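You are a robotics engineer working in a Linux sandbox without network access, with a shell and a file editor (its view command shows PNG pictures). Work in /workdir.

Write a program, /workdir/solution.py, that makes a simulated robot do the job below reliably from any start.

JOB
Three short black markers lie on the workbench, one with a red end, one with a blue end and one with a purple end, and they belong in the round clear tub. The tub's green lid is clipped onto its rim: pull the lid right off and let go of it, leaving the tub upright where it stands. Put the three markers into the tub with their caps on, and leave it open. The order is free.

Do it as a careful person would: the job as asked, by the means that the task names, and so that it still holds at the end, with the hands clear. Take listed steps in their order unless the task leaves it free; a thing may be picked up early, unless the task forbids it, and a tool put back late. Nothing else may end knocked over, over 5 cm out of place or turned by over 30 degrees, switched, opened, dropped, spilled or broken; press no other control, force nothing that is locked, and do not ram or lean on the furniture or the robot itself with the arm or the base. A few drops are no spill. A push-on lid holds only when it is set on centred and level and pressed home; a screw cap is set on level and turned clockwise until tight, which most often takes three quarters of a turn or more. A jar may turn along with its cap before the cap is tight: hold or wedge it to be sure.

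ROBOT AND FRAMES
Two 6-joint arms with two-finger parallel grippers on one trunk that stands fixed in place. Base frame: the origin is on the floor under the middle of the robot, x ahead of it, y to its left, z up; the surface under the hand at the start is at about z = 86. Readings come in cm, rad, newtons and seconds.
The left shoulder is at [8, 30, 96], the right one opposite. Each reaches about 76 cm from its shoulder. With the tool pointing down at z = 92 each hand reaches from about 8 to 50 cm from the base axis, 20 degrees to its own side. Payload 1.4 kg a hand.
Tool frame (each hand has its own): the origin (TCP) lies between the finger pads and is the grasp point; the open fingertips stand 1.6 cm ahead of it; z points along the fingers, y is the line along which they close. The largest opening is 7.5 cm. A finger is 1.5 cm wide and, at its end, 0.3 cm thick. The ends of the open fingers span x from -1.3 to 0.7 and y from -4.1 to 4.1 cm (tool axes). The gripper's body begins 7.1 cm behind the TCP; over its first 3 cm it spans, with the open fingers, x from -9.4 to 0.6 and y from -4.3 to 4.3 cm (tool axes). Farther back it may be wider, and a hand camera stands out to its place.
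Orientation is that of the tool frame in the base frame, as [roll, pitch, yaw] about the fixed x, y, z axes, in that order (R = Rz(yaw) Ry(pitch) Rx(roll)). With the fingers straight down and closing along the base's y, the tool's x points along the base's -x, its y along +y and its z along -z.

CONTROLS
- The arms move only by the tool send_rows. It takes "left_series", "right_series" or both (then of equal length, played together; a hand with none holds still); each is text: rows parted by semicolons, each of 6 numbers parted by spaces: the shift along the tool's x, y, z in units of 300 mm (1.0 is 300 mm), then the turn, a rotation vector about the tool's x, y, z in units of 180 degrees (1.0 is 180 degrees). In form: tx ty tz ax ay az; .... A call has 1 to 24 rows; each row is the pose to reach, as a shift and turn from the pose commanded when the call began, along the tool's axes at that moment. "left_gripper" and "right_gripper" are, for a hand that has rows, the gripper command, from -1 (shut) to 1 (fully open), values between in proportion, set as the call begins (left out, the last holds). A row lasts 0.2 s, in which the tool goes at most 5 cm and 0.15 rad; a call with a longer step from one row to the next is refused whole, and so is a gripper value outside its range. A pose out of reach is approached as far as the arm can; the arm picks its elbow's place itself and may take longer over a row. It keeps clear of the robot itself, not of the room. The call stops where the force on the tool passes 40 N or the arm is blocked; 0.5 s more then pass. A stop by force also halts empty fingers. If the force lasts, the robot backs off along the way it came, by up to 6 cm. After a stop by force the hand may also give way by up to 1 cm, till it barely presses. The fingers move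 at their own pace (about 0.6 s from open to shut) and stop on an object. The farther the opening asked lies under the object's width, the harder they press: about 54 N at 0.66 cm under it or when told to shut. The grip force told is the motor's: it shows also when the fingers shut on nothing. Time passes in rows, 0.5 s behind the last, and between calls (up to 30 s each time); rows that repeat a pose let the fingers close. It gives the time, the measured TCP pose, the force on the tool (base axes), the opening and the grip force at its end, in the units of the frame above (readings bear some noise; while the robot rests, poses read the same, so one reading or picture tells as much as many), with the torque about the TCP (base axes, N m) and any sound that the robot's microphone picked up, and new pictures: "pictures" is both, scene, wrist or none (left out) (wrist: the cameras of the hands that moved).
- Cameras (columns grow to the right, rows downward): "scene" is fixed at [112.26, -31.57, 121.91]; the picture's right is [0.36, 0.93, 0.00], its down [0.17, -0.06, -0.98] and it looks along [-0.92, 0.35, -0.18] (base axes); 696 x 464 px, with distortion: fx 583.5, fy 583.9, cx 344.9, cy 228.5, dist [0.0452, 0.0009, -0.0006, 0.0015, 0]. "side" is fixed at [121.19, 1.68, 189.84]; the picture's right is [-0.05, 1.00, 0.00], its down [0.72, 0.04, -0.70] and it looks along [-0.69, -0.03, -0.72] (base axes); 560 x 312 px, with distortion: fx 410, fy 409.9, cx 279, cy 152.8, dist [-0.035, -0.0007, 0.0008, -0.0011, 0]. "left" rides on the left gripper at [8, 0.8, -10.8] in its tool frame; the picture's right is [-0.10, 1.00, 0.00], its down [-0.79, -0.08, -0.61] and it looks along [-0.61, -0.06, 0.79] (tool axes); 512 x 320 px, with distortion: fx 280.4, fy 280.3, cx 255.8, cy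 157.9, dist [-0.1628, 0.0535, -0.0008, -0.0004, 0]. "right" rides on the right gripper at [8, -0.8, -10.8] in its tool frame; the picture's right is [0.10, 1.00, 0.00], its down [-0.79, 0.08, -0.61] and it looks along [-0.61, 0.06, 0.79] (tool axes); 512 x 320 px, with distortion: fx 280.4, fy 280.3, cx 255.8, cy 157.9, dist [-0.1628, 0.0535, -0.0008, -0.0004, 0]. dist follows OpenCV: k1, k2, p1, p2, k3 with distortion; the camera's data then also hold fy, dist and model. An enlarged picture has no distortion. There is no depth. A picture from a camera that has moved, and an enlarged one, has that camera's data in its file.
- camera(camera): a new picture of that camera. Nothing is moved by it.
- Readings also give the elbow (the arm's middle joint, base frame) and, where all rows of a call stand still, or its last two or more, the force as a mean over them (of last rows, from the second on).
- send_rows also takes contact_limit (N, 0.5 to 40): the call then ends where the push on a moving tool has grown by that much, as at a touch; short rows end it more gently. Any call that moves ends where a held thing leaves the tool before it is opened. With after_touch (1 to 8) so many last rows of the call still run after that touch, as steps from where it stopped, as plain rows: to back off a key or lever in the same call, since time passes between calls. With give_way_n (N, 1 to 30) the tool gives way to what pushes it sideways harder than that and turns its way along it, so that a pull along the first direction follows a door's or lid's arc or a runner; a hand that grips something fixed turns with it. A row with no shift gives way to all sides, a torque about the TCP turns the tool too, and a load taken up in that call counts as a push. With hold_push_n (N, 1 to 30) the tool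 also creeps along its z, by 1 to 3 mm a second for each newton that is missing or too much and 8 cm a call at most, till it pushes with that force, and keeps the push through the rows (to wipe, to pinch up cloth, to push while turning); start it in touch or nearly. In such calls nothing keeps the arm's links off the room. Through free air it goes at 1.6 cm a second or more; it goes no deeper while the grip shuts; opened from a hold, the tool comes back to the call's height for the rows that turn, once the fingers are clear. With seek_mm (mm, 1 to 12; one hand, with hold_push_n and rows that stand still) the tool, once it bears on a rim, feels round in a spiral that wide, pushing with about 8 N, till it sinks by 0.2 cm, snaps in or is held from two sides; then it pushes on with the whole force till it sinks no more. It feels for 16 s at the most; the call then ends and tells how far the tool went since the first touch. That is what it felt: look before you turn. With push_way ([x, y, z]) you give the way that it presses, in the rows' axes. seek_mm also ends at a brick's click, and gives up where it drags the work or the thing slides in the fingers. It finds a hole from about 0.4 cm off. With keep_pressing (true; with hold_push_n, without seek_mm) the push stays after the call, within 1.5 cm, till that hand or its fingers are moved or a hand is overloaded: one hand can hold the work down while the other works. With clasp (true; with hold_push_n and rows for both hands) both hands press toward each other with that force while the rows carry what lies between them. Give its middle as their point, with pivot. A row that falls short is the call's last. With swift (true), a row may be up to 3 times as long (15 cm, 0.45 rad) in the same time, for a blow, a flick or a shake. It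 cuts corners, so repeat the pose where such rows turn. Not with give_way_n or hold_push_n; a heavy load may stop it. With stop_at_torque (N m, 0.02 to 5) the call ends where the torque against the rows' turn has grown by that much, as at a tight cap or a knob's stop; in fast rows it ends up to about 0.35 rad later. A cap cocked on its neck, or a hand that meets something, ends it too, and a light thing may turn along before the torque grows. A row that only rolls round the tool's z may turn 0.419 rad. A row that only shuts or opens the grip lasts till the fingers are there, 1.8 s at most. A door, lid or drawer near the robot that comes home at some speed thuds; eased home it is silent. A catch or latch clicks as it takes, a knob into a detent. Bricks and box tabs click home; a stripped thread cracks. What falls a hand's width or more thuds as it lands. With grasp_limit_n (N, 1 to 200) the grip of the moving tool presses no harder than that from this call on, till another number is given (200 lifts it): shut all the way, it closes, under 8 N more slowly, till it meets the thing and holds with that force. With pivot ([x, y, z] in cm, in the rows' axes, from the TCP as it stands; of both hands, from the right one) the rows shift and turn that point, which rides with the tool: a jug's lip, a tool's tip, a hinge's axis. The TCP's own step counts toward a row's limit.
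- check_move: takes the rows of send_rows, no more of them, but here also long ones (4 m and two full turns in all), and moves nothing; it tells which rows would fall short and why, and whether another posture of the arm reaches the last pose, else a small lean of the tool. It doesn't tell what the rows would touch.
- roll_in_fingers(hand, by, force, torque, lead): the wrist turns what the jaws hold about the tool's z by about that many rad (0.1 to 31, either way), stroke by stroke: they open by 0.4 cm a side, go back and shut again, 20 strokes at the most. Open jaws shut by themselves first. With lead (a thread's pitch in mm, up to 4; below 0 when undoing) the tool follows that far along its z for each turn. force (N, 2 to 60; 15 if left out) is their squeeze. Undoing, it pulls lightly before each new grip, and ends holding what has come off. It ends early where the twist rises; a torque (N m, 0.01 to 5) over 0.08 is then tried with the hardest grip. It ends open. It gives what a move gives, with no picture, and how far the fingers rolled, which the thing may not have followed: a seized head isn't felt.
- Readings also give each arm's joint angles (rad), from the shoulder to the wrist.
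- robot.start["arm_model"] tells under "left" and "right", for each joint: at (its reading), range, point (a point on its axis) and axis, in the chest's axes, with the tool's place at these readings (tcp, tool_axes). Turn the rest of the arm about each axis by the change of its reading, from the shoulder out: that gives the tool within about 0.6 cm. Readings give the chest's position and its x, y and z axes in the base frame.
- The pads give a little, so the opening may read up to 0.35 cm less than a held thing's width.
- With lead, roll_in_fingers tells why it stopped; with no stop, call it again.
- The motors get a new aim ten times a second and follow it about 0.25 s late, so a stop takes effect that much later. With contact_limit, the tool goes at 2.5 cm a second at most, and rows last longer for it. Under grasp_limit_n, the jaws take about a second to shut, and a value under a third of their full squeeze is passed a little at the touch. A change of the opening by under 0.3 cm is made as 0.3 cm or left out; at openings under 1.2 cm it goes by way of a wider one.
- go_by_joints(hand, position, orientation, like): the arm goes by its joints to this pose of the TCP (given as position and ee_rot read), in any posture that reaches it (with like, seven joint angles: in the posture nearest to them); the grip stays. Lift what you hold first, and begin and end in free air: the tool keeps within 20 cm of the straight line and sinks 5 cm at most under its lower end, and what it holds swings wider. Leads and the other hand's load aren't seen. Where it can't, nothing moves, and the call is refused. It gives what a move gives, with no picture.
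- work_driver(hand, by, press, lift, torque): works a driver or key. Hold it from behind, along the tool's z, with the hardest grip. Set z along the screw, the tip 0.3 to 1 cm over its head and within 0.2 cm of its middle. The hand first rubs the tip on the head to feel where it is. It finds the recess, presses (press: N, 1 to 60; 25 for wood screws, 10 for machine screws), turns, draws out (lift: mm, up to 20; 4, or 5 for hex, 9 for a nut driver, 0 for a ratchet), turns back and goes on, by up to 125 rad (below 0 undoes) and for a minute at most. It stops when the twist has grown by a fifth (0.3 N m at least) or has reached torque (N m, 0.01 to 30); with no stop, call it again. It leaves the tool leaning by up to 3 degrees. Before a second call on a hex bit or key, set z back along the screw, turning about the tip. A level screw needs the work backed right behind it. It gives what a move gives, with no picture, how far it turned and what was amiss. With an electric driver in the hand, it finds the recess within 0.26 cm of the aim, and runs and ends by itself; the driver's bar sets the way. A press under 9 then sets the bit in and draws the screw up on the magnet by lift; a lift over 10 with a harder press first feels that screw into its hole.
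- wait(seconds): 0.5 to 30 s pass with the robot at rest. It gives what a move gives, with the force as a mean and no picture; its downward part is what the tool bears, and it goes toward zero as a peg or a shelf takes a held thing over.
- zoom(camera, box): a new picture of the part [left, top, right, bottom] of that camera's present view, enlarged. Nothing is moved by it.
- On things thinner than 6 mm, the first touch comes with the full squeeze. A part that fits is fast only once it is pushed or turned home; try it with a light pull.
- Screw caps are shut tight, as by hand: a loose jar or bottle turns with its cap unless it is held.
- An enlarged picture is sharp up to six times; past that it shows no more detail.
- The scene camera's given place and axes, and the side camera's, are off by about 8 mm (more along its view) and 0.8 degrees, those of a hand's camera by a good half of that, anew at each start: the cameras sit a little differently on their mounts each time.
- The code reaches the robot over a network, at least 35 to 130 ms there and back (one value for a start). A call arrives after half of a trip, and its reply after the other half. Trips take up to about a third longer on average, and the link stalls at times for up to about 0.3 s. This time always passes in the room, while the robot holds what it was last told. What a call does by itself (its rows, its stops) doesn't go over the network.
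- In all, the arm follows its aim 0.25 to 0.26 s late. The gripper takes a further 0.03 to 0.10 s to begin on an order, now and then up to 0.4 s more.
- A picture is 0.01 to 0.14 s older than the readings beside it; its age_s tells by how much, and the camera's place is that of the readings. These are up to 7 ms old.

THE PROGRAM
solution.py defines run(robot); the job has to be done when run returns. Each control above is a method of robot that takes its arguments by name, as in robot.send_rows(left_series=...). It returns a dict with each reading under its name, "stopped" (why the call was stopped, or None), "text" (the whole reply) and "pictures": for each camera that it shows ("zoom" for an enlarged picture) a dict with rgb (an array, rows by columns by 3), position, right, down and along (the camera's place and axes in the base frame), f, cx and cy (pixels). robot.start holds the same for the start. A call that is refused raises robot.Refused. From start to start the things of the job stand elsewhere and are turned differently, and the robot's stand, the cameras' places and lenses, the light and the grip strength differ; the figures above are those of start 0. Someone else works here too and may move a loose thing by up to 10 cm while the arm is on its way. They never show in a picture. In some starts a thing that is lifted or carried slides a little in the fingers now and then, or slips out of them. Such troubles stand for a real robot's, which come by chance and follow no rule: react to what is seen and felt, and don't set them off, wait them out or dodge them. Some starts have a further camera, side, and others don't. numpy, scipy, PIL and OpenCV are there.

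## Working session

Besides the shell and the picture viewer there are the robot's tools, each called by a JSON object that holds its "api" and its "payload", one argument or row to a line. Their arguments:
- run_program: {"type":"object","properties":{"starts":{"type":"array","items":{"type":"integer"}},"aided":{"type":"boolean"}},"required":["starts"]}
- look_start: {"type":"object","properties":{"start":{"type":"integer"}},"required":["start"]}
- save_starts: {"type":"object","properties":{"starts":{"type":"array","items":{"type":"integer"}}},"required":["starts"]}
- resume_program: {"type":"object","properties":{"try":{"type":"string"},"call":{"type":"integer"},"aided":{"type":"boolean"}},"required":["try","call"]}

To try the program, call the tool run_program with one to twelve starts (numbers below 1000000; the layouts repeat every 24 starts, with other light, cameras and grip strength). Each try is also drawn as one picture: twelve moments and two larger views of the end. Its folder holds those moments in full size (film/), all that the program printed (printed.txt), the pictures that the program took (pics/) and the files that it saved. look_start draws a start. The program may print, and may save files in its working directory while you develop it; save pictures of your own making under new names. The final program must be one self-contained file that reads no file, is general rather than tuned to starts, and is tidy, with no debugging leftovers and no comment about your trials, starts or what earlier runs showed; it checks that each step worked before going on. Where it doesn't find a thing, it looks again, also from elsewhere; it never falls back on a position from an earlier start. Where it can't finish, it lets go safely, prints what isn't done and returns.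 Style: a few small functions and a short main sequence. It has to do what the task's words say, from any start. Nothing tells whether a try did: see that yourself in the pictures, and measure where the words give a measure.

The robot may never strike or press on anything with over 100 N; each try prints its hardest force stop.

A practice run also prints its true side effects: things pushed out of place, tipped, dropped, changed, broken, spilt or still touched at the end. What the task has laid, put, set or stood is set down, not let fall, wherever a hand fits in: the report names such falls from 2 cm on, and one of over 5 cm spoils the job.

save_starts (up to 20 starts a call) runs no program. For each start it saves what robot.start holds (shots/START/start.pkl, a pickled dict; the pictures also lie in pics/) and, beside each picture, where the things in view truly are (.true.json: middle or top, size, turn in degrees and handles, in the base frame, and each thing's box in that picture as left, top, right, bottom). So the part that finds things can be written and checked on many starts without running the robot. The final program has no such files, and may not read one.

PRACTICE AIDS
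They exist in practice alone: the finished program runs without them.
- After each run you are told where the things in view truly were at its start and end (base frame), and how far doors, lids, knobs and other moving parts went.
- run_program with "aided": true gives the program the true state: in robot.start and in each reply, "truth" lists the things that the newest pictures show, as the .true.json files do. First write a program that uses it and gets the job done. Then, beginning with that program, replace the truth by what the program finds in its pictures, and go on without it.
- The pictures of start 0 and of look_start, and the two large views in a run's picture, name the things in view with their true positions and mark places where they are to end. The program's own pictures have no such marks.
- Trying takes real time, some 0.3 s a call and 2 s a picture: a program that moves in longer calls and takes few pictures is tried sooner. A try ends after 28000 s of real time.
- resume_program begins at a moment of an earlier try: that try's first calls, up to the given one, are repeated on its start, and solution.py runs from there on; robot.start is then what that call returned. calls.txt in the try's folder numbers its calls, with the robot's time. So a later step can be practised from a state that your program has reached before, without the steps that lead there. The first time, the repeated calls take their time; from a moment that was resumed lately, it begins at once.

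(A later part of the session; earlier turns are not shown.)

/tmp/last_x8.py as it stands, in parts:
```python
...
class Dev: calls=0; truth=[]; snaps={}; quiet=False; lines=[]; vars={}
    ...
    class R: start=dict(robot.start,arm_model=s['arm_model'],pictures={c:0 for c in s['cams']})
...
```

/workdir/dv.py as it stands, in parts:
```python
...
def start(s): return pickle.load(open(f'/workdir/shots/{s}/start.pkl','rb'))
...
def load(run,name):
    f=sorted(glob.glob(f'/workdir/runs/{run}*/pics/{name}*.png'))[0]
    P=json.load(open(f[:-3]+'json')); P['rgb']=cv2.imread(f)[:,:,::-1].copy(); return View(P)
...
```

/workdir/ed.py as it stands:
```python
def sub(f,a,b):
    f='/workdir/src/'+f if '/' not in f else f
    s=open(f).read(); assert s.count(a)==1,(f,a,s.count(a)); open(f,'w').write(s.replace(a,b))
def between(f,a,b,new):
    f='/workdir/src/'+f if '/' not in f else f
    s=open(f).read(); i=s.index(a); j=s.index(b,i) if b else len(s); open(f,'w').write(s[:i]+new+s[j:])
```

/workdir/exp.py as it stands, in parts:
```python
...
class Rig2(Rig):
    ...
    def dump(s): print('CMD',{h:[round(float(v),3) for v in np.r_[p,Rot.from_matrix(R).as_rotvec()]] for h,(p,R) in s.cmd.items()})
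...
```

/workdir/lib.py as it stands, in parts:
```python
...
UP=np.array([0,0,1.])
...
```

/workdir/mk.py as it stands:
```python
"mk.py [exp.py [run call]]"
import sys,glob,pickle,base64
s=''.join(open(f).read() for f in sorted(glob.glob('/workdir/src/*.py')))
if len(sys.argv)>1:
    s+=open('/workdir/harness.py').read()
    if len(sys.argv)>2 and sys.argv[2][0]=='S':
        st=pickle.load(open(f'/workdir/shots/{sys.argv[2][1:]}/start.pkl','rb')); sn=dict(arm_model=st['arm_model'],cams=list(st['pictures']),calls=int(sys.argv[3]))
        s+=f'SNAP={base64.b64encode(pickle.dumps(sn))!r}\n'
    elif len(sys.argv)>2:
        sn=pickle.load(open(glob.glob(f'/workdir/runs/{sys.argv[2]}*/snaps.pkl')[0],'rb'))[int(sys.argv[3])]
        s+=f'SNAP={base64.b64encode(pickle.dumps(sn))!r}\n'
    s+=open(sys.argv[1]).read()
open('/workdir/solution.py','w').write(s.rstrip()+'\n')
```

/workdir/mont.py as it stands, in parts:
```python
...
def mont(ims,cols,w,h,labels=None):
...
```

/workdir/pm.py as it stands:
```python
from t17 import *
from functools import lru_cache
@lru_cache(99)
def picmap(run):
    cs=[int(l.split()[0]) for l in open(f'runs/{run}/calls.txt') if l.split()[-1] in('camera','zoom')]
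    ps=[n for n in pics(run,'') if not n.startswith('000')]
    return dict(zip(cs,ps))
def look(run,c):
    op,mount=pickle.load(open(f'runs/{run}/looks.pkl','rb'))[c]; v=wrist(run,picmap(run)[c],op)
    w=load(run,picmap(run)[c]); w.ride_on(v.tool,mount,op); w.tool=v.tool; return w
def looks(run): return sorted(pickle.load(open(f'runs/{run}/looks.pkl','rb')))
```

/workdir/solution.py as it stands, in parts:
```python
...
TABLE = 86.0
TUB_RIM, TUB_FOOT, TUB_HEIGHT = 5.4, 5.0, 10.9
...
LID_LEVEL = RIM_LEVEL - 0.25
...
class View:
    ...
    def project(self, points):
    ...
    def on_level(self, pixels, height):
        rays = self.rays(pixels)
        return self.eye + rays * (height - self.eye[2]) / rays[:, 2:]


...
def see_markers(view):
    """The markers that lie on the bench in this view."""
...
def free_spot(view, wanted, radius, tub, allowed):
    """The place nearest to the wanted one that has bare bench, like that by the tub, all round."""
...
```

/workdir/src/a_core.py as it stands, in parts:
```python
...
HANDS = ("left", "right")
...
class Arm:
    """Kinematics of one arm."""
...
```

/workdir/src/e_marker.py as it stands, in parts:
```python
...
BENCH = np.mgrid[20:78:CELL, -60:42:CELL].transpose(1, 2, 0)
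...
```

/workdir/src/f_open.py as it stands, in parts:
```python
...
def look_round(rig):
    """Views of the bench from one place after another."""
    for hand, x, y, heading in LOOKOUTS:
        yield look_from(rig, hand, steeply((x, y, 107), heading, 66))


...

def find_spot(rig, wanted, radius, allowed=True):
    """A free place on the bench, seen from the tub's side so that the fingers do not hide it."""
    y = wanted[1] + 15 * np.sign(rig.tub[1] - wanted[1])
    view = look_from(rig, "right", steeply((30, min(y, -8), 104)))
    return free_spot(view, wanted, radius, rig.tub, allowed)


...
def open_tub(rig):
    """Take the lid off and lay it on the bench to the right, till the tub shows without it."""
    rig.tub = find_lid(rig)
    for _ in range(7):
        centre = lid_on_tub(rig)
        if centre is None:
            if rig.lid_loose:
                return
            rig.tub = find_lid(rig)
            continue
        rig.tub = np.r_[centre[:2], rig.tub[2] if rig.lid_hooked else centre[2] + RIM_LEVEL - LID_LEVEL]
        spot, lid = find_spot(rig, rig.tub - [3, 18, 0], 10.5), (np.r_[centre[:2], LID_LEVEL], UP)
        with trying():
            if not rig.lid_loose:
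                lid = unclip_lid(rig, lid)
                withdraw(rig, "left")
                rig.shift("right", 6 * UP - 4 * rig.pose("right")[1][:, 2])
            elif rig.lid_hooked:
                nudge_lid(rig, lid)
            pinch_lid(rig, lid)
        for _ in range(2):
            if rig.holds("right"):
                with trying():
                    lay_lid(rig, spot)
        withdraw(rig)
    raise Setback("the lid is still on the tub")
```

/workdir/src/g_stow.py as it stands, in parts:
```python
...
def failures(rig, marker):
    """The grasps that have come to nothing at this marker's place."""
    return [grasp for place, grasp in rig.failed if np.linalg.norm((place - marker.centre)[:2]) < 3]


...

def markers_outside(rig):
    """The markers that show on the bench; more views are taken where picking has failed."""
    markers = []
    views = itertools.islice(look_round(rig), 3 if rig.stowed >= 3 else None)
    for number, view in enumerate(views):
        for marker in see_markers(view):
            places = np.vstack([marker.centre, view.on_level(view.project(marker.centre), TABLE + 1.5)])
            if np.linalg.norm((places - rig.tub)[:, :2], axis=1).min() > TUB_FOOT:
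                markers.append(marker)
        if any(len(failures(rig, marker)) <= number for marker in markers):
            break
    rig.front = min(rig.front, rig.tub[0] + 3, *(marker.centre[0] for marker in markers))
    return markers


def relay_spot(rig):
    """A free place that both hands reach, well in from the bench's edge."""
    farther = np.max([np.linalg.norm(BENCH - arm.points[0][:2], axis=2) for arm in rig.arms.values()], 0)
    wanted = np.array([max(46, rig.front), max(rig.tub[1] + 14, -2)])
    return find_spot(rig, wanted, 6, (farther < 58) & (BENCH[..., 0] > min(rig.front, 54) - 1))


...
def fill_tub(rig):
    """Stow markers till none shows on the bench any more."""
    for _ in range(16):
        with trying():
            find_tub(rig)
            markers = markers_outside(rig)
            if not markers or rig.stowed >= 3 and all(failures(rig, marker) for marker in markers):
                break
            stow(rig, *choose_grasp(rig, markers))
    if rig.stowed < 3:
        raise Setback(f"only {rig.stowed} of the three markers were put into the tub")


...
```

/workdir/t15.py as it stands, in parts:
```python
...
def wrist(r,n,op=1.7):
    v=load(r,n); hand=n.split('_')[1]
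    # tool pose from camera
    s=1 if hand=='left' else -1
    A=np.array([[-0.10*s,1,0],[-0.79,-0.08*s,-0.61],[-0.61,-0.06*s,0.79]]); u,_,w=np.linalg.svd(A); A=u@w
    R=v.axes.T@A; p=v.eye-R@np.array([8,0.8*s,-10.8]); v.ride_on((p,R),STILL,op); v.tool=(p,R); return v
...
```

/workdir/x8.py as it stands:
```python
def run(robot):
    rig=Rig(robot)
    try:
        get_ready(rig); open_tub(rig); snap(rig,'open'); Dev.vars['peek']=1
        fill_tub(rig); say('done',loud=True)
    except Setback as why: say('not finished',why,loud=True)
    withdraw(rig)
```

```bash
cd /workdir && python - <<'E'
from ed import sub, between
sub('f_open.py','def find_spot(rig, wanted, radius, allowed=True):','def find_spot(rig, wanted, size, allowed=True):')
sub('f_open.py','free_spot(view, wanted, radius, rig.tub, allowed)','free_spot(view, wanted, size, rig.tub, allowed)')
sub('f_open.py','''        spot, lid = find_spot(rig, rig.tub - [3, 18, 0], 10.5), (np.r_[centre[:2], LID_LEVEL], UP)
''','''        spot = find_spot(rig, rig.tub - [3, 18, 0], (10.5, 10.5))
        lid = np.r_[centre[:2], LID_LEVEL], UP
''')
sub('g_stow.py','find_spot(rig, wanted, 6, (farther','find_spot(rig, wanted, (6.5, 4), (farther')
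between('g_stow.py','def markers_outside(rig):','def relay_spot','''def is_new(rig, view, marker, known):
    """Whether this marker lies outside the tub, and is none of those known."""
    places = np.vstack([marker.centre, view.on_level(view.project(marker.centre), TABLE + 1.5)])
    return (np.linalg.norm((places - rig.tub)[:, :2], axis=1).min() > TUB_FOOT
            and all(np.linalg.norm((other.centre - marker.centre)[:2]) > 3 for other in known))


def markers_outside(rig):
    """The markers that show on the bench; more views are taken where one is missing or picking failed."""
    markers = []
    views = itertools.islice(look_round(rig), 3 if rig.stowed >= 3 else None)
    for number, view in enumerate(views):
        markers += [marker for marker in see_markers(view) if is_new(rig, view, marker, markers)]
        complete = len(markers) + rig.stowed >= 3 or number >= 2
        if complete and any(len(failures(rig, marker)) <= number for marker in markers):
            break
    rig.front = min(rig.front, rig.tub[0] + 3, *(marker.centre[0] for marker in markers))
    return markers


''')
sub('g_stow.py','for _ in range(16):','for _ in range(20):')
E
python mk.py; cp solution.py new.py; cp cand_047.py solution.py
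head -12 t17.py; head -8 lib.py; python - <<'E'
import sys; sys.path.insert(0,'/workdir')
import glob,os
# find the find_spot views of relays: right camera near (30, y, 104)
from pm import *
import new, cand_047 as old
out=[]
for r in sorted(glob.glob('runs/04[4-8]*')):
    r=r[5:]
    for c,n in picmap(r).items():
        if 'right' in n and c>60:
            v=wrist(r,n,0.1); p,R=v.tool
            if abs(p[0]-30)<0.8 and abs(p[2]-103.6)<1.0 and p[1]>-12: out.append((r,c))
print(out); pickle.dump(out,open('relays.pkl','wb'))
E
```

```text
from t15 import *
def draw(im,v,m,col=(0,255,0)):
    a,b=v.project(np.array([m.centre+4.1*m.axis,m.centre-4.1*m.axis])).astype(int)
    cv2.line(im,tuple(a),tuple(b),col,1); cv2.circle(im,tuple(a),3,col,1)
if __name__=='__main__':
  ims=[]
  for r in runs:
    for k in [n for n in pics(r,'left') if int(n[:3])>9][:1]+pics(r,'right')[-3:-2]:
        v=wrist(r,k,7.5 if 'left' in k else 1.7); t=time.time(); F=see_markers(v); im=bgr(v)
        print(r,k,f'{time.time()-t:.1f}s',*[f"{m.centre.round(1)}f{f:.2f}c{m.colour}" for m,f in F])
        for m,f in F: draw(im,v,m,(0,255,0) if f>.45 else (0,0,255))
        ims.append(im[:220])
import numpy as np, cv2
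from scipy.spatial.transform import Rotation as Rot
from scipy.optimize import least_squares
np.set_printoptions(precision=2,suppress=True,linewidth=200)
def tool(yaw,pitch,roll=0):
    a,b=np.radians([yaw,pitch])
    z=np.array([np.cos(a)*np.cos(b),np.sin(a)*np.cos(b),-np.sin(b)]); y=np.array([-np.sin(a),np.cos(a),0])
    return np.c_[np.cross(y,z),y,z]@Rot.from_euler('z',roll,degrees=True).as_matrix()
[('044_start10089', 135), ('044_start4035', 110), ('044_start4035', 176), ('044_start6053', 102), ('045_start20179', 139), ('047_start28251', 81), ('047_start28251', 190), ('047_start28251', 228), ('047_start28251', 345), ('047_start28251', 377), ('047_start28251', 448), ('048_start28251', 79), ('048_start28251', 187)]
```

```bash
cd /workdir && cat > t52.py <<'E'
from pm import *
import new, cand_047 as old, glob
st=pickle.load(open(glob.glob('shots/*/start.pkl')[0],'rb'))
arms={h:Arm(st['arm_model'][h],np.array(st['chest position'])) for h in HANDS}
farther=np.max([np.linalg.norm(BENCH-a.points[0][:2],axis=2) for a in arms.values()],0)
lay={0:(50.1,-11.9,47.3),3:(59.6,-9.5,52.3),5:(56.7,-11.8,52.3),9:(48.7,-8.3,47.3),11:(50.1,-22.8,52.3),15:(52.7,-11.8,57.3),18:(49.1,-14.3,52.3),19:(39.9,-8.5,42.3),21:(53.1,-16.6,47.3),14:(52.6,-14.7,47.3)}
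out=[]
for r in sorted(glob.glob('runs/04[4-8]*')):
    r=r[5:]
    for c,n in picmap(r).items():
        if 'right' in n and c>60:
            v=wrist(r,n,0.1); p,R=v.tool
            if abs(p[0]-30)<1.5 and abs(p[2]-103.6)<1.6 and p[1]>-14 and abs(R[1,2])<.08: out.append((r,c))
ims=[];lab=[]
for r,c in out:
    L=int(r.split('start')[1])%24
    if L not in lay: print('skip',r); continue
    v=wrist(r,picmap(r)[c],0.1); tub=np.array([lay[L][0]+1.5,lay[L][1]+.7,97]); front=min(lay[L][2]+.5,tub[0]+3)
    wanted=np.array([max(46,front),max(tub[1]+14,-2)]); al=(farther<58)&(BENCH[...,0]>min(front,54)-1)
    a=old.free_spot(v,wanted,6,tub,al); b=new.free_spot(v,wanted,(6.5,4),tub,al)
    print(r,c,L,wanted,a[:2],b[:2]); im=bgr(v)
    for s,col in((a,(0,0,255)),(b,(0,255,0))):
        q=v.project(s+np.array([[-4.1,-.85,.85],[4.1,-.85,.85],[4.1,.85,.85],[-4.1,.85,.85]])).astype(np.int32); cv2.polylines(im,[q],True,col,1)
    ims.append(cv2.resize(im[70:250,220:512],None,fx=1.3,fy=1.3)); lab.append(f'{r[4:]} {c}')
cv2.imwrite('v/a.png',mont(ims[:24],4,380,234,lab))
E
python t52.py
```

```text
044_start10089 135 9 [47.8  6.4] [47.75  6.5 ] [47.75  6.5 ]
044_start4035 110 3 [52.8  5.2] [52.   4.5] [52.    3.25]
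044_start4035 176 3 [52.8  5.2] [52.  4.] [52.25  4.5 ]
044_start6053 102 5 [52.8  2.9] [52.    1.75] [52.75  2.  ]
044_start6053 169 5 [52.8  2.9] [52.    1.75] [52.25  2.25]
045_start16143 78 15 [57.2  2.9] [53.25  3.5 ] [53.25  3.5 ]
045_start16143 136 15 [57.2  2.9] [53.25  3.5 ] [53.25  3.5 ]
045_start16143 196 15 [57.2  2.9] [53.25  2.25] [53.25  0.25]
045_start19170 204 18 [52.8  0.4] [52.  -0.5] [52.75  0.5 ]
045_start20179 139 19 [46.   6.2] [46.    6.25] [46.    6.25]
046_start16143 80 15 [57.2  2.9] [53.25  3.5 ] [53.25  3.5 ]
046_start16143 151 15 [57.2  2.9] [53.25  3.5 ] [53.25  3.5 ]
046_start16143 221 15 [57.2  2.9] [53.25  3.  ] [53.25  0.25]
046_start279 79 15 [57.2  2.9] [53.25  3.5 ] [53.25  3.5 ]
046_start279 146 15 [57.2  2.9] [53.25  3.5 ] [53.25  3.5 ]
046_start279 219 15 [57.2  2.9] [53.25  2.25] [53.25  0.  ]
047_start28251 81 3 [52.8  5.2] [52.    5.25] [52.    5.25]
047_start28251 190 3 [52.8  5.2] [52.    2.75] [52.75  4.25]
047_start28251 228 3 [52.8  5.2] [52.    2.75] [52.   -0.75]
047_start28251 345 3 [52.8  5.2] [52.    4.75] [52.  -0.5]
047_start28251 377 3 [52.8  5.2] [52.   -0.75] [52.   -0.75]
047_start28251 448 3 [52.8  5.2] [52.    5.25] [52.   0.5]
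047_start40359 79 15 [57.2  2.9] [53.25  3.5 ] [53.25  3.5 ]
047_start40359 142 15 [57.2  2.9] [53.25  3.5 ] [53.25  3.5 ]
047_start40359 211 15 [57.2  2.9] [53.25  2.25] [53.25  0.25]
048_start28251 79 3 [52.8  5.2] [52.    5.25] [52.    5.25]
048_start28251 187 3 [52.8  5.2] [52.  4.] [52.25  3.25]
```

View /workdir/v/a.png

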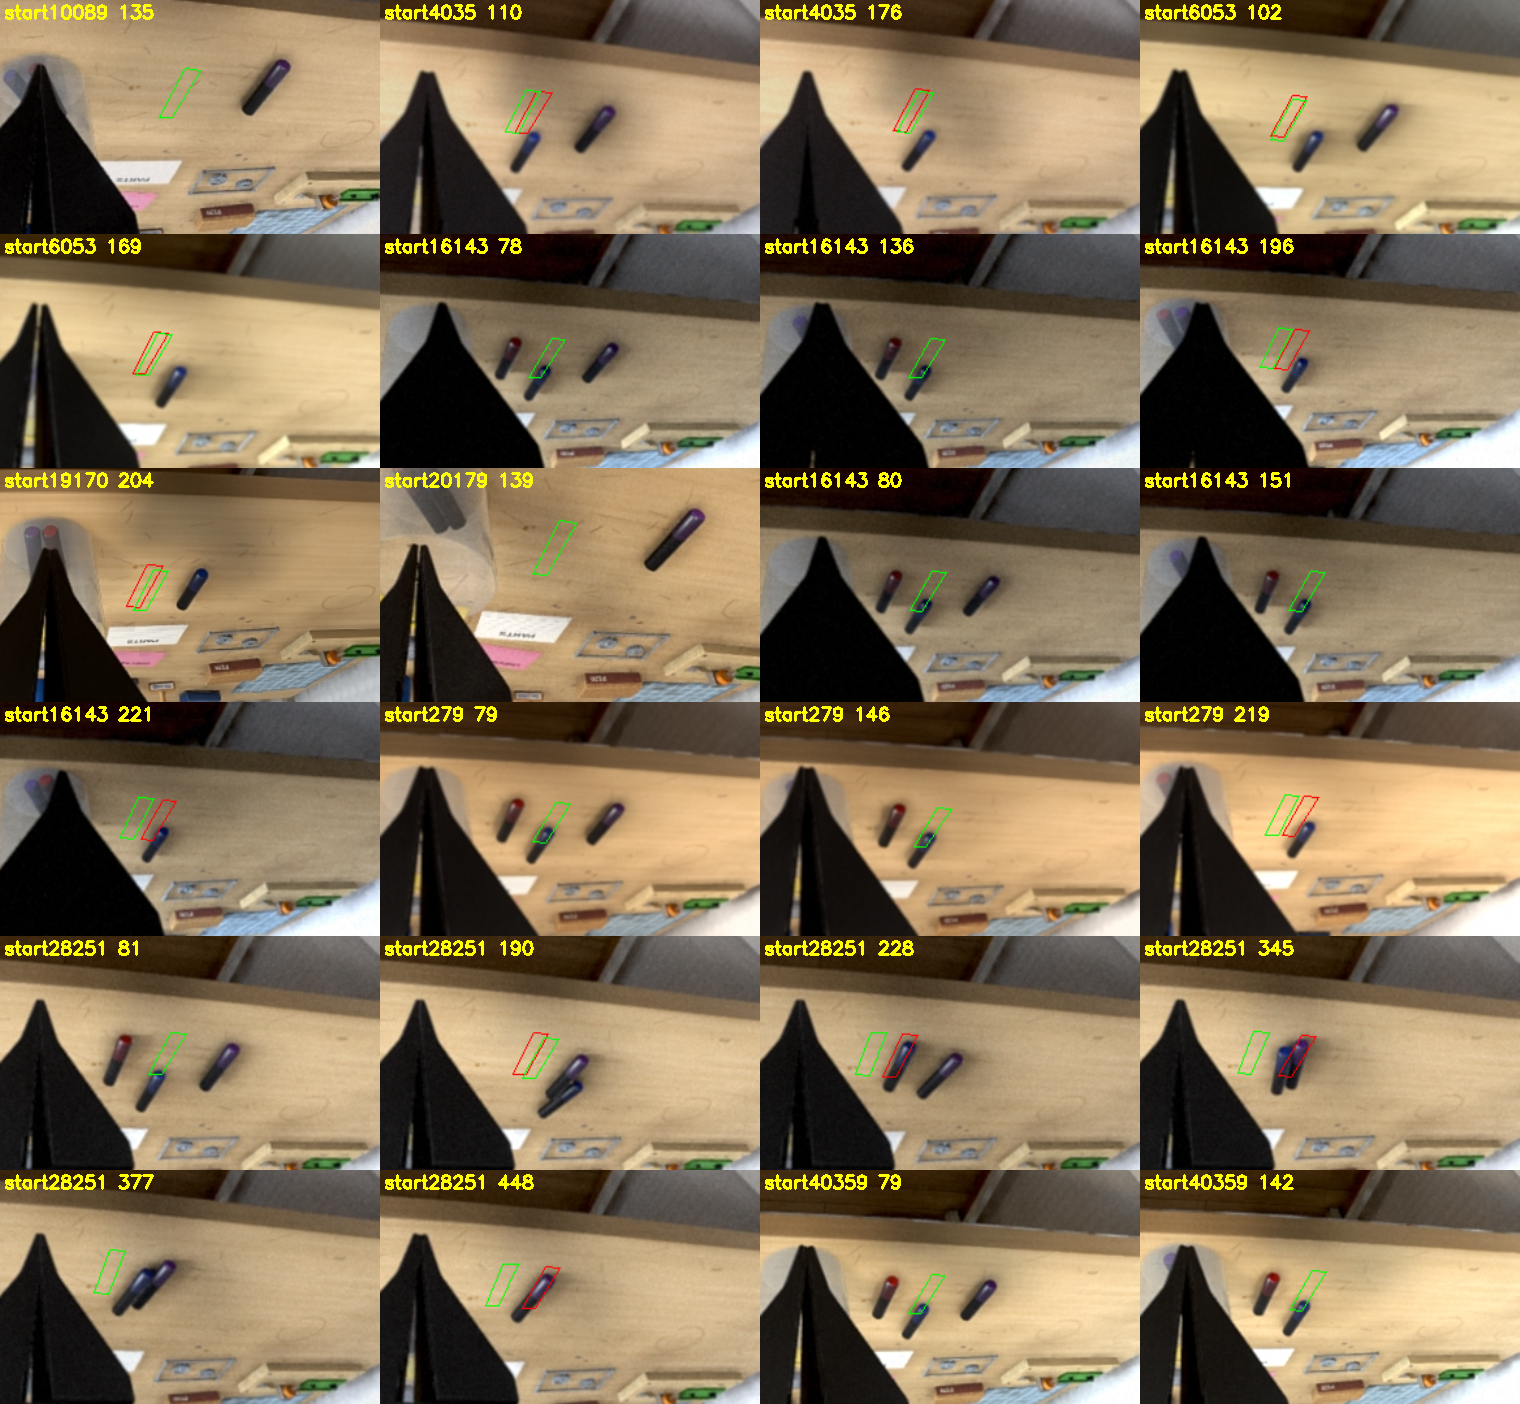

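```bash
cd /workdir; python mk.py x8.py
```

```text
(no output)
```

{"api": "run_program", "payload": {
  "starts": [28251,19170,43386,40359,6053,36323],
  "aided": true
}}

```text
start 28251: the program ran to its end; ended at 517 s after 277 calls; force stops 0; side effects: none; picture: runs/050_start28251/film.png
truly, at the start (base frame, cm): parts tub middle [59.6, -9.5, 91.5], turned -7.0 degrees; mini marker middle [52.3, 0.0, 86.9], turned -90.0 degrees; mini marker middle [58.3, 6.0, 86.9], turned -90.0 degrees; mini marker middle [52.3, 13.0, 86.9], turned -90.0 degrees; marker cap middle [49.3, 13.0, 86.9], turned -90.0 degrees; marker cap middle [55.3, 6.0, 86.9], turned -90.0 degrees; parts tub lid middle [59.6, -9.5, 96.7], turned -7.0 degrees; thick printed peg middle [70.5, -29.5, 87.5], turned -90.0 degrees; marker cap middle [49.3, 0.0, 86.9], turned -90.0 degrees; printed peg middle [72.0, -24.5, 87.5], turned -90.0 degrees; printed hook middle [73.1, -36.6, 86.4], turned -140.0 degrees; model kit runner middle [76.0, 21.0, 86.3], turned -84.0 degrees; model wheel middle [74.7, 18.3, 86.3], turned -84.0 degrees; model gear middle [77.5, 24.2, 86.3], turned -84.0 degrees; index card middle [73.0, -11.5, 86.1], turned -94.0 degrees; printed roller middle [77.8, 41.4, 89.5], turned -90.0 degrees
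truly, at the end (base frame, cm): parts tub middle [60.8, -8.6, 91.5], turned 3.0 degrees; mini marker middle [61.6, -8.6, 87.3], turned -50.0 degrees; mini marker middle [62.4, -8.7, 88.8], turned -15.0 degrees; mini marker middle [59.8, -7.4, 87.8], turned 160.0 degrees; parts tub lid middle [56.1, -28.0, 86.5], turned -19.0 degrees; marker cap middle [58.0, -9.7, 88.3], turned 160.0 degrees; marker cap middle [59.3, -10.5, 87.3], turned -50.0 degrees; marker cap middle [61.6, -11.6, 88.3], turned -15.0 degrees; thick printed peg middle [70.5, -29.5, 87.5], turned -90.0 degrees; printed peg middle [72.0, -24.5, 87.5], turned -90.0 degrees
truly, parts that move: bench scale tare button slides from 0 (shut) to 2 (open) mm: -0 at the start, -0 to -0 on the way, -0 at the end; bent steel tab turns from -20 (shut) to 70 (open) degrees: 40 at the start, 40 to 40 on the way, 40 at the end
276: done

start 19170: the program ran to its end; ended at 602 s after 305 calls; force stops 0; side effects: none; picture: runs/050_start19170/film.png
truly, at the start (base frame, cm): parts tub middle [49.1, -14.3, 91.5], turned -125.0 degrees; mini marker middle [52.3, 0.0, 86.9], turned -90.0 degrees; mini marker middle [58.3, 6.0, 86.9], turned -90.0 degrees; mini marker middle [52.3, 13.0, 86.9], turned -90.0 degrees; marker cap middle [49.3, 13.0, 86.9], turned -90.0 degrees; parts tub lid middle [49.1, -14.3, 96.7], turned -125.0 degrees; marker cap middle [55.3, 6.0, 86.9], turned -90.0 degrees; marker cap middle [49.3, 0.0, 86.9], turned -90.0 degrees; thick printed peg middle [70.5, -29.5, 87.5], turned -90.0 degrees; printed peg middle [72.0, -24.5, 87.5], turned -90.0 degrees; printed hook middle [73.1, -36.6, 86.4], turned -140.0 degrees; model kit runner middle [76.0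, 21.0, 86.3], turned -84.0 degrees; model wheel middle [74.7, 18.3, 86.3], turned -84.0 degrees; model gear middle [77.5, 24.2, 86.3], turned -84.0 degrees; index card middle [73.0, -11.5, 86.1], turned -94.0 degrees; printed roller middle [77.8, 41.4, 89.5], turned -90.0 degrees
truly, at the end (base frame, cm): parts tub middle [49.8, -13.2, 91.5], turned -129.0 degrees; mini marker middle [49.9, -11.8, 87.2], turned -76.0 degrees; mini marker middle [50.7, -13.1, 88.1], turned -68.0 degrees; mini marker middle [50.3, -14.6, 87.3], turned 92.0 degrees; parts tub lid middle [49.5, -32.6, 86.5], turned -155.0 degrees; marker cap middle [47.3, -14.7, 87.3], turned 92.0 degrees; marker cap middle [47.8, -13.5, 88.8], turned -68.0 degrees; marker cap middle [47.0, -12.5, 87.2], turned -76.0 degrees; thick printed peg middle [70.5, -29.5, 87.5], turned -90.0 degrees; printed peg middle [72.0, -24.5, 87.5], turned -90.0 degrees
truly, parts that move: bent steel tab turns from -20 (shut) to 70 (open) degrees: 40 at the start, 40 to 40 on the way, 40 at the end
105: setback: the marker is not where it was
115: setback: out of the right hand's reach
128: setback: the marker is not where it was
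144: setback: out of the right hand's reach
226: setback: the marker is not where it was
304: done

start 43386: the program ran to its end; ended at 426 s after 228 calls; force stops 0; side effects: none; picture: runs/050_start43386/film.png
truly, at the start (base frame, cm): parts tub middle [49.1, -14.3, 91.5], turned -125.0 degrees; mini marker middle [52.3, 0.0, 86.9], turned -90.0 degrees; mini marker middle [58.3, 6.0, 86.9], turned -90.0 degrees; mini marker middle [52.3, 13.0, 86.9], turned -90.0 degrees; marker cap middle [49.3, 13.0, 86.9], turned -90.0 degrees; parts tub lid middle [49.1, -14.3, 96.7], turned -125.0 degrees; marker cap middle [55.3, 6.0, 86.9], turned -90.0 degrees; thick printed peg middle [70.5, -29.5, 87.5], turned -90.0 degrees; marker cap middle [49.3, 0.0, 86.9], turned -90.0 degrees; printed peg middle [72.0, -24.5, 87.5], turned -90.0 degrees; printed hook middle [73.1, -36.6, 86.4], turned -140.0 degrees; model kit runner middle [76.0, 21.0, 86.3], turned -84.0 degrees; model wheel middle [74.7, 18.3, 86.3], turned -84.0 degrees; model gear middle [77.5, 24.2, 86.3], turned -84.0 degrees; index card middle [73.0, -11.5, 86.1], turned -94.0 degrees; printed roller middle [77.8, 41.4, 89.5], turned -90.0 degrees
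truly, at the end (base frame, cm): parts tub middle [49.6, -13.2, 91.5], turned -126.0 degrees; mini marker middle [49.3, -11.7, 87.2], turned -65.0 degrees; mini marker middle [50.2, -12.9, 88.1], turned -106.0 degrees; mini marker middle [50.2, -14.4, 87.2], turned 102.0 degrees; parts tub lid middle [50.8, -34.0, 86.5], turned -156.0 degrees; marker cap middle [47.4, -13.9, 88.8], turned -106.0 degrees; marker cap middle [47.3, -15.0, 87.2], turned 103.0 degrees; marker cap middle [46.6, -13.0, 87.2], turned -65.0 degrees; thick printed peg middle [70.5, -29.5, 87.5], turned -90.0 degrees; printed peg middle [72.0, -24.5, 87.5], turned -90.0 degrees
truly, parts that move: bent steel tab turns from -20 (shut) to 70 (open) degrees: 40 at the start, 40 to 40 on the way, 40 at the end
227: done

start 40359: the program ran to its end; ended at 563 s after 293 calls; force stops 0; side effects: none; picture: runs/050_start40359/film.png
truly, at the start (base frame, cm): parts tub middle [52.7, -11.8, 91.5], turned -88.0 degrees; mini marker middle [57.3, 0.0, 86.9], turned -90.0 degrees; mini marker middle [63.3, 6.0, 86.9], turned -90.0 degrees; mini marker middle [57.3, 13.0, 86.9], turned -90.0 degrees; marker cap middle [54.3, 13.0, 86.9], turned -90.0 degrees; parts tub lid middle [52.7, -11.8, 96.7], turned -88.0 degrees; marker cap middle [60.3, 6.0, 86.9], turned -90.0 degrees; marker cap middle [54.3, 0.0, 86.9], turned -90.0 degrees; thick printed peg middle [75.5, -29.5, 87.5], turned -90.0 degrees; printed peg middle [77.0, -24.5, 87.5], turned -90.0 degrees; printed hook middle [78.1, -36.6, 86.4], turned -140.0 degrees; model kit runner middle [81.0, 21.0, 86.3], turned -84.0 degrees; model wheel middle [79.7, 18.3, 86.3], turned -84.0 degrees; model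 gear middle [82.5, 24.2, 86.3], turned -84.0 degrees; index card middle [78.0, -11.5, 86.1], turned -94.0 degrees; printed roller middle [82.8, 41.4, 89.5], turned -90.0 degrees
truly, at the end (base frame, cm): parts tub middle [53.2, -11.0, 91.5], turned -87.0 degrees; mini marker middle [53.2, -10.7, 88.6], turned -70.0 degrees; mini marker middle [53.1, -9.6, 87.2], turned -70.0 degrees; mini marker middle [54.1, -11.5, 87.2], turned -69.0 degrees; parts tub lid middle [54.1, -31.0, 86.5], turned -112.0 degrees; marker cap middle [50.4, -11.8, 88.6], turned -70.0 degrees; marker cap middle [51.3, -12.6, 87.2], turned -69.0 degrees; marker cap middle [50.3, -10.6, 87.2], turned -70.0 degrees
truly, parts that move: bent steel tab turns from -20 (shut) to 70 (open) degrees: 40 at the start, 40 to 40 on the way, 40 at the end
292: done

start 6053: the program ran to its end; ended at 502 s after 266 calls; force stops 0; side effects: none; picture: runs/050_start6053/film.png
truly, at the start (base frame, cm): parts tub middle [56.7, -11.8, 91.5], turned -57.0 degrees; mini marker middle [52.3, 0.0, 86.9], turned -90.0 degrees; mini marker middle [58.3, 6.0, 86.9], turned -90.0 degrees; mini marker middle [52.3, 13.0, 86.9], turned -90.0 degrees; marker cap middle [49.3, 13.0, 86.9], turned -90.0 degrees; parts tub lid middle [56.7, -11.8, 96.7], turned -57.0 degrees; marker cap middle [55.3, 6.0, 86.9], turned -90.0 degrees; thick printed peg middle [70.5, -29.5, 87.5], turned -90.0 degrees; marker cap middle [49.3, 0.0, 86.9], turned -90.0 degrees; printed hook middle [73.1, -36.6, 86.4], turned -140.0 degrees; model kit runner middle [76.0, 21.0, 86.3], turned -84.0 degrees; model wheel middle [74.7, 18.3, 86.3], turned -84.0 degrees; model gear middle [77.5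, 24.2, 86.3], turned -84.0 degrees; index card middle [73.0, -11.5, 86.1], turned -94.0 degrees; printed roller middle [77.8, 41.4, 89.5], turned -90.0 degrees; printed hook middle [80.1, -27.9, 86.4], turned -65.0 degrees
truly, at the end (base frame, cm): parts tub middle [57.7, -10.8, 91.5], turned -57.0 degrees; mini marker middle [58.0, -9.4, 87.2], turned -89.0 degrees; mini marker middle [57.8, -10.8, 88.3], turned -89.0 degrees; mini marker middle [58.4, -12.1, 87.2], turned -74.0 degrees; parts tub lid middle [54.1, -29.3, 86.5], turned -78.0 degrees; marker cap middle [55.5, -12.9, 87.2], turned -74.0 degrees; marker cap middle [55.0, -11.2, 87.6], turned -89.0 degrees; marker cap middle [55.0, -9.5, 87.2], turned -89.0 degrees; thick printed peg middle [70.5, -29.5, 87.5], turned -90.0 degrees; printed peg middle [72.0, -24.5, 87.5], turned -90.0 degrees
truly, parts that move: bent steel tab turns from -20 (shut) to 70 (open) degrees: 40 at the start, 40 to 40 on the way, 40 at the end
265: done

start 36323: the program ran to its end; ended at 487 s after 271 calls; force stops 0; side effects: none; picture: runs/050_start36323/film.png
truly, at the start (base frame, cm): parts tub middle [50.1, -22.8, 91.5], turned -17.0 degrees; mini marker middle [52.3, 0.0, 86.9], turned -90.0 degrees; mini marker middle [58.3, 6.0, 86.9], turned -90.0 degrees; mini marker middle [52.3, 13.0, 86.9], turned -90.0 degrees; marker cap middle [49.3, 13.0, 86.9], turned -90.0 degrees; parts tub lid middle [50.1, -22.8, 96.7], turned -17.0 degrees; marker cap middle [55.3, 6.0, 86.9], turned -90.0 degrees; marker cap middle [49.3, 0.0, 86.9], turned -90.0 degrees; model kit runner middle [76.0, 21.0, 86.3], turned -84.0 degrees; model wheel middle [74.7, 18.3, 86.3], turned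 -84.0 degrees; thick printed peg middle [70.5, -29.5, 87.5], turned -90.0 degrees; printed peg middle [72.0, -24.5, 87.5], turned -90.0 degrees; index card middle [73.5, 3.5, 86.1], turned -87.0 degrees; printed hook middle [73.1, -36.6, 86.4], turned -140.0 degrees
truly, at the end (base frame, cm): parts tub middle [50.7, -22.3, 91.5], turned -16.0 degrees; mini marker middle [51.2, -21.0, 87.2], turned -96.0 degrees; mini marker middle [50.5, -22.3, 88.2], turned -86.0 degrees; mini marker middle [51.1, -23.7, 87.2], turned -84.0 degrees; marker cap middle [47.6, -22.3, 87.7], turned -86.0 degrees; marker cap middle [48.2, -24.0, 87.2], turned -84.0 degrees; marker cap middle [48.2, -20.7, 87.2], turned -96.0 degrees; parts tub lid middle [52.9, -40.1, 86.5], turned -44.0 degrees; thick printed peg middle [70.5, -29.5, 87.5], turned -90.0 degrees; printed peg middle [72.0, -24.5, 87.5], turned -90.0 degrees
truly, parts that move: bench scale tare button slides from 0 (shut) to 2 (open) mm: -0 at the start, -0 to -0 on the way, -0 at the end; bent steel tab turns from -20 (shut) to 70 (open) degrees: 40 at the start, 40 to 40 on the way, 40 at the end
270: done
```

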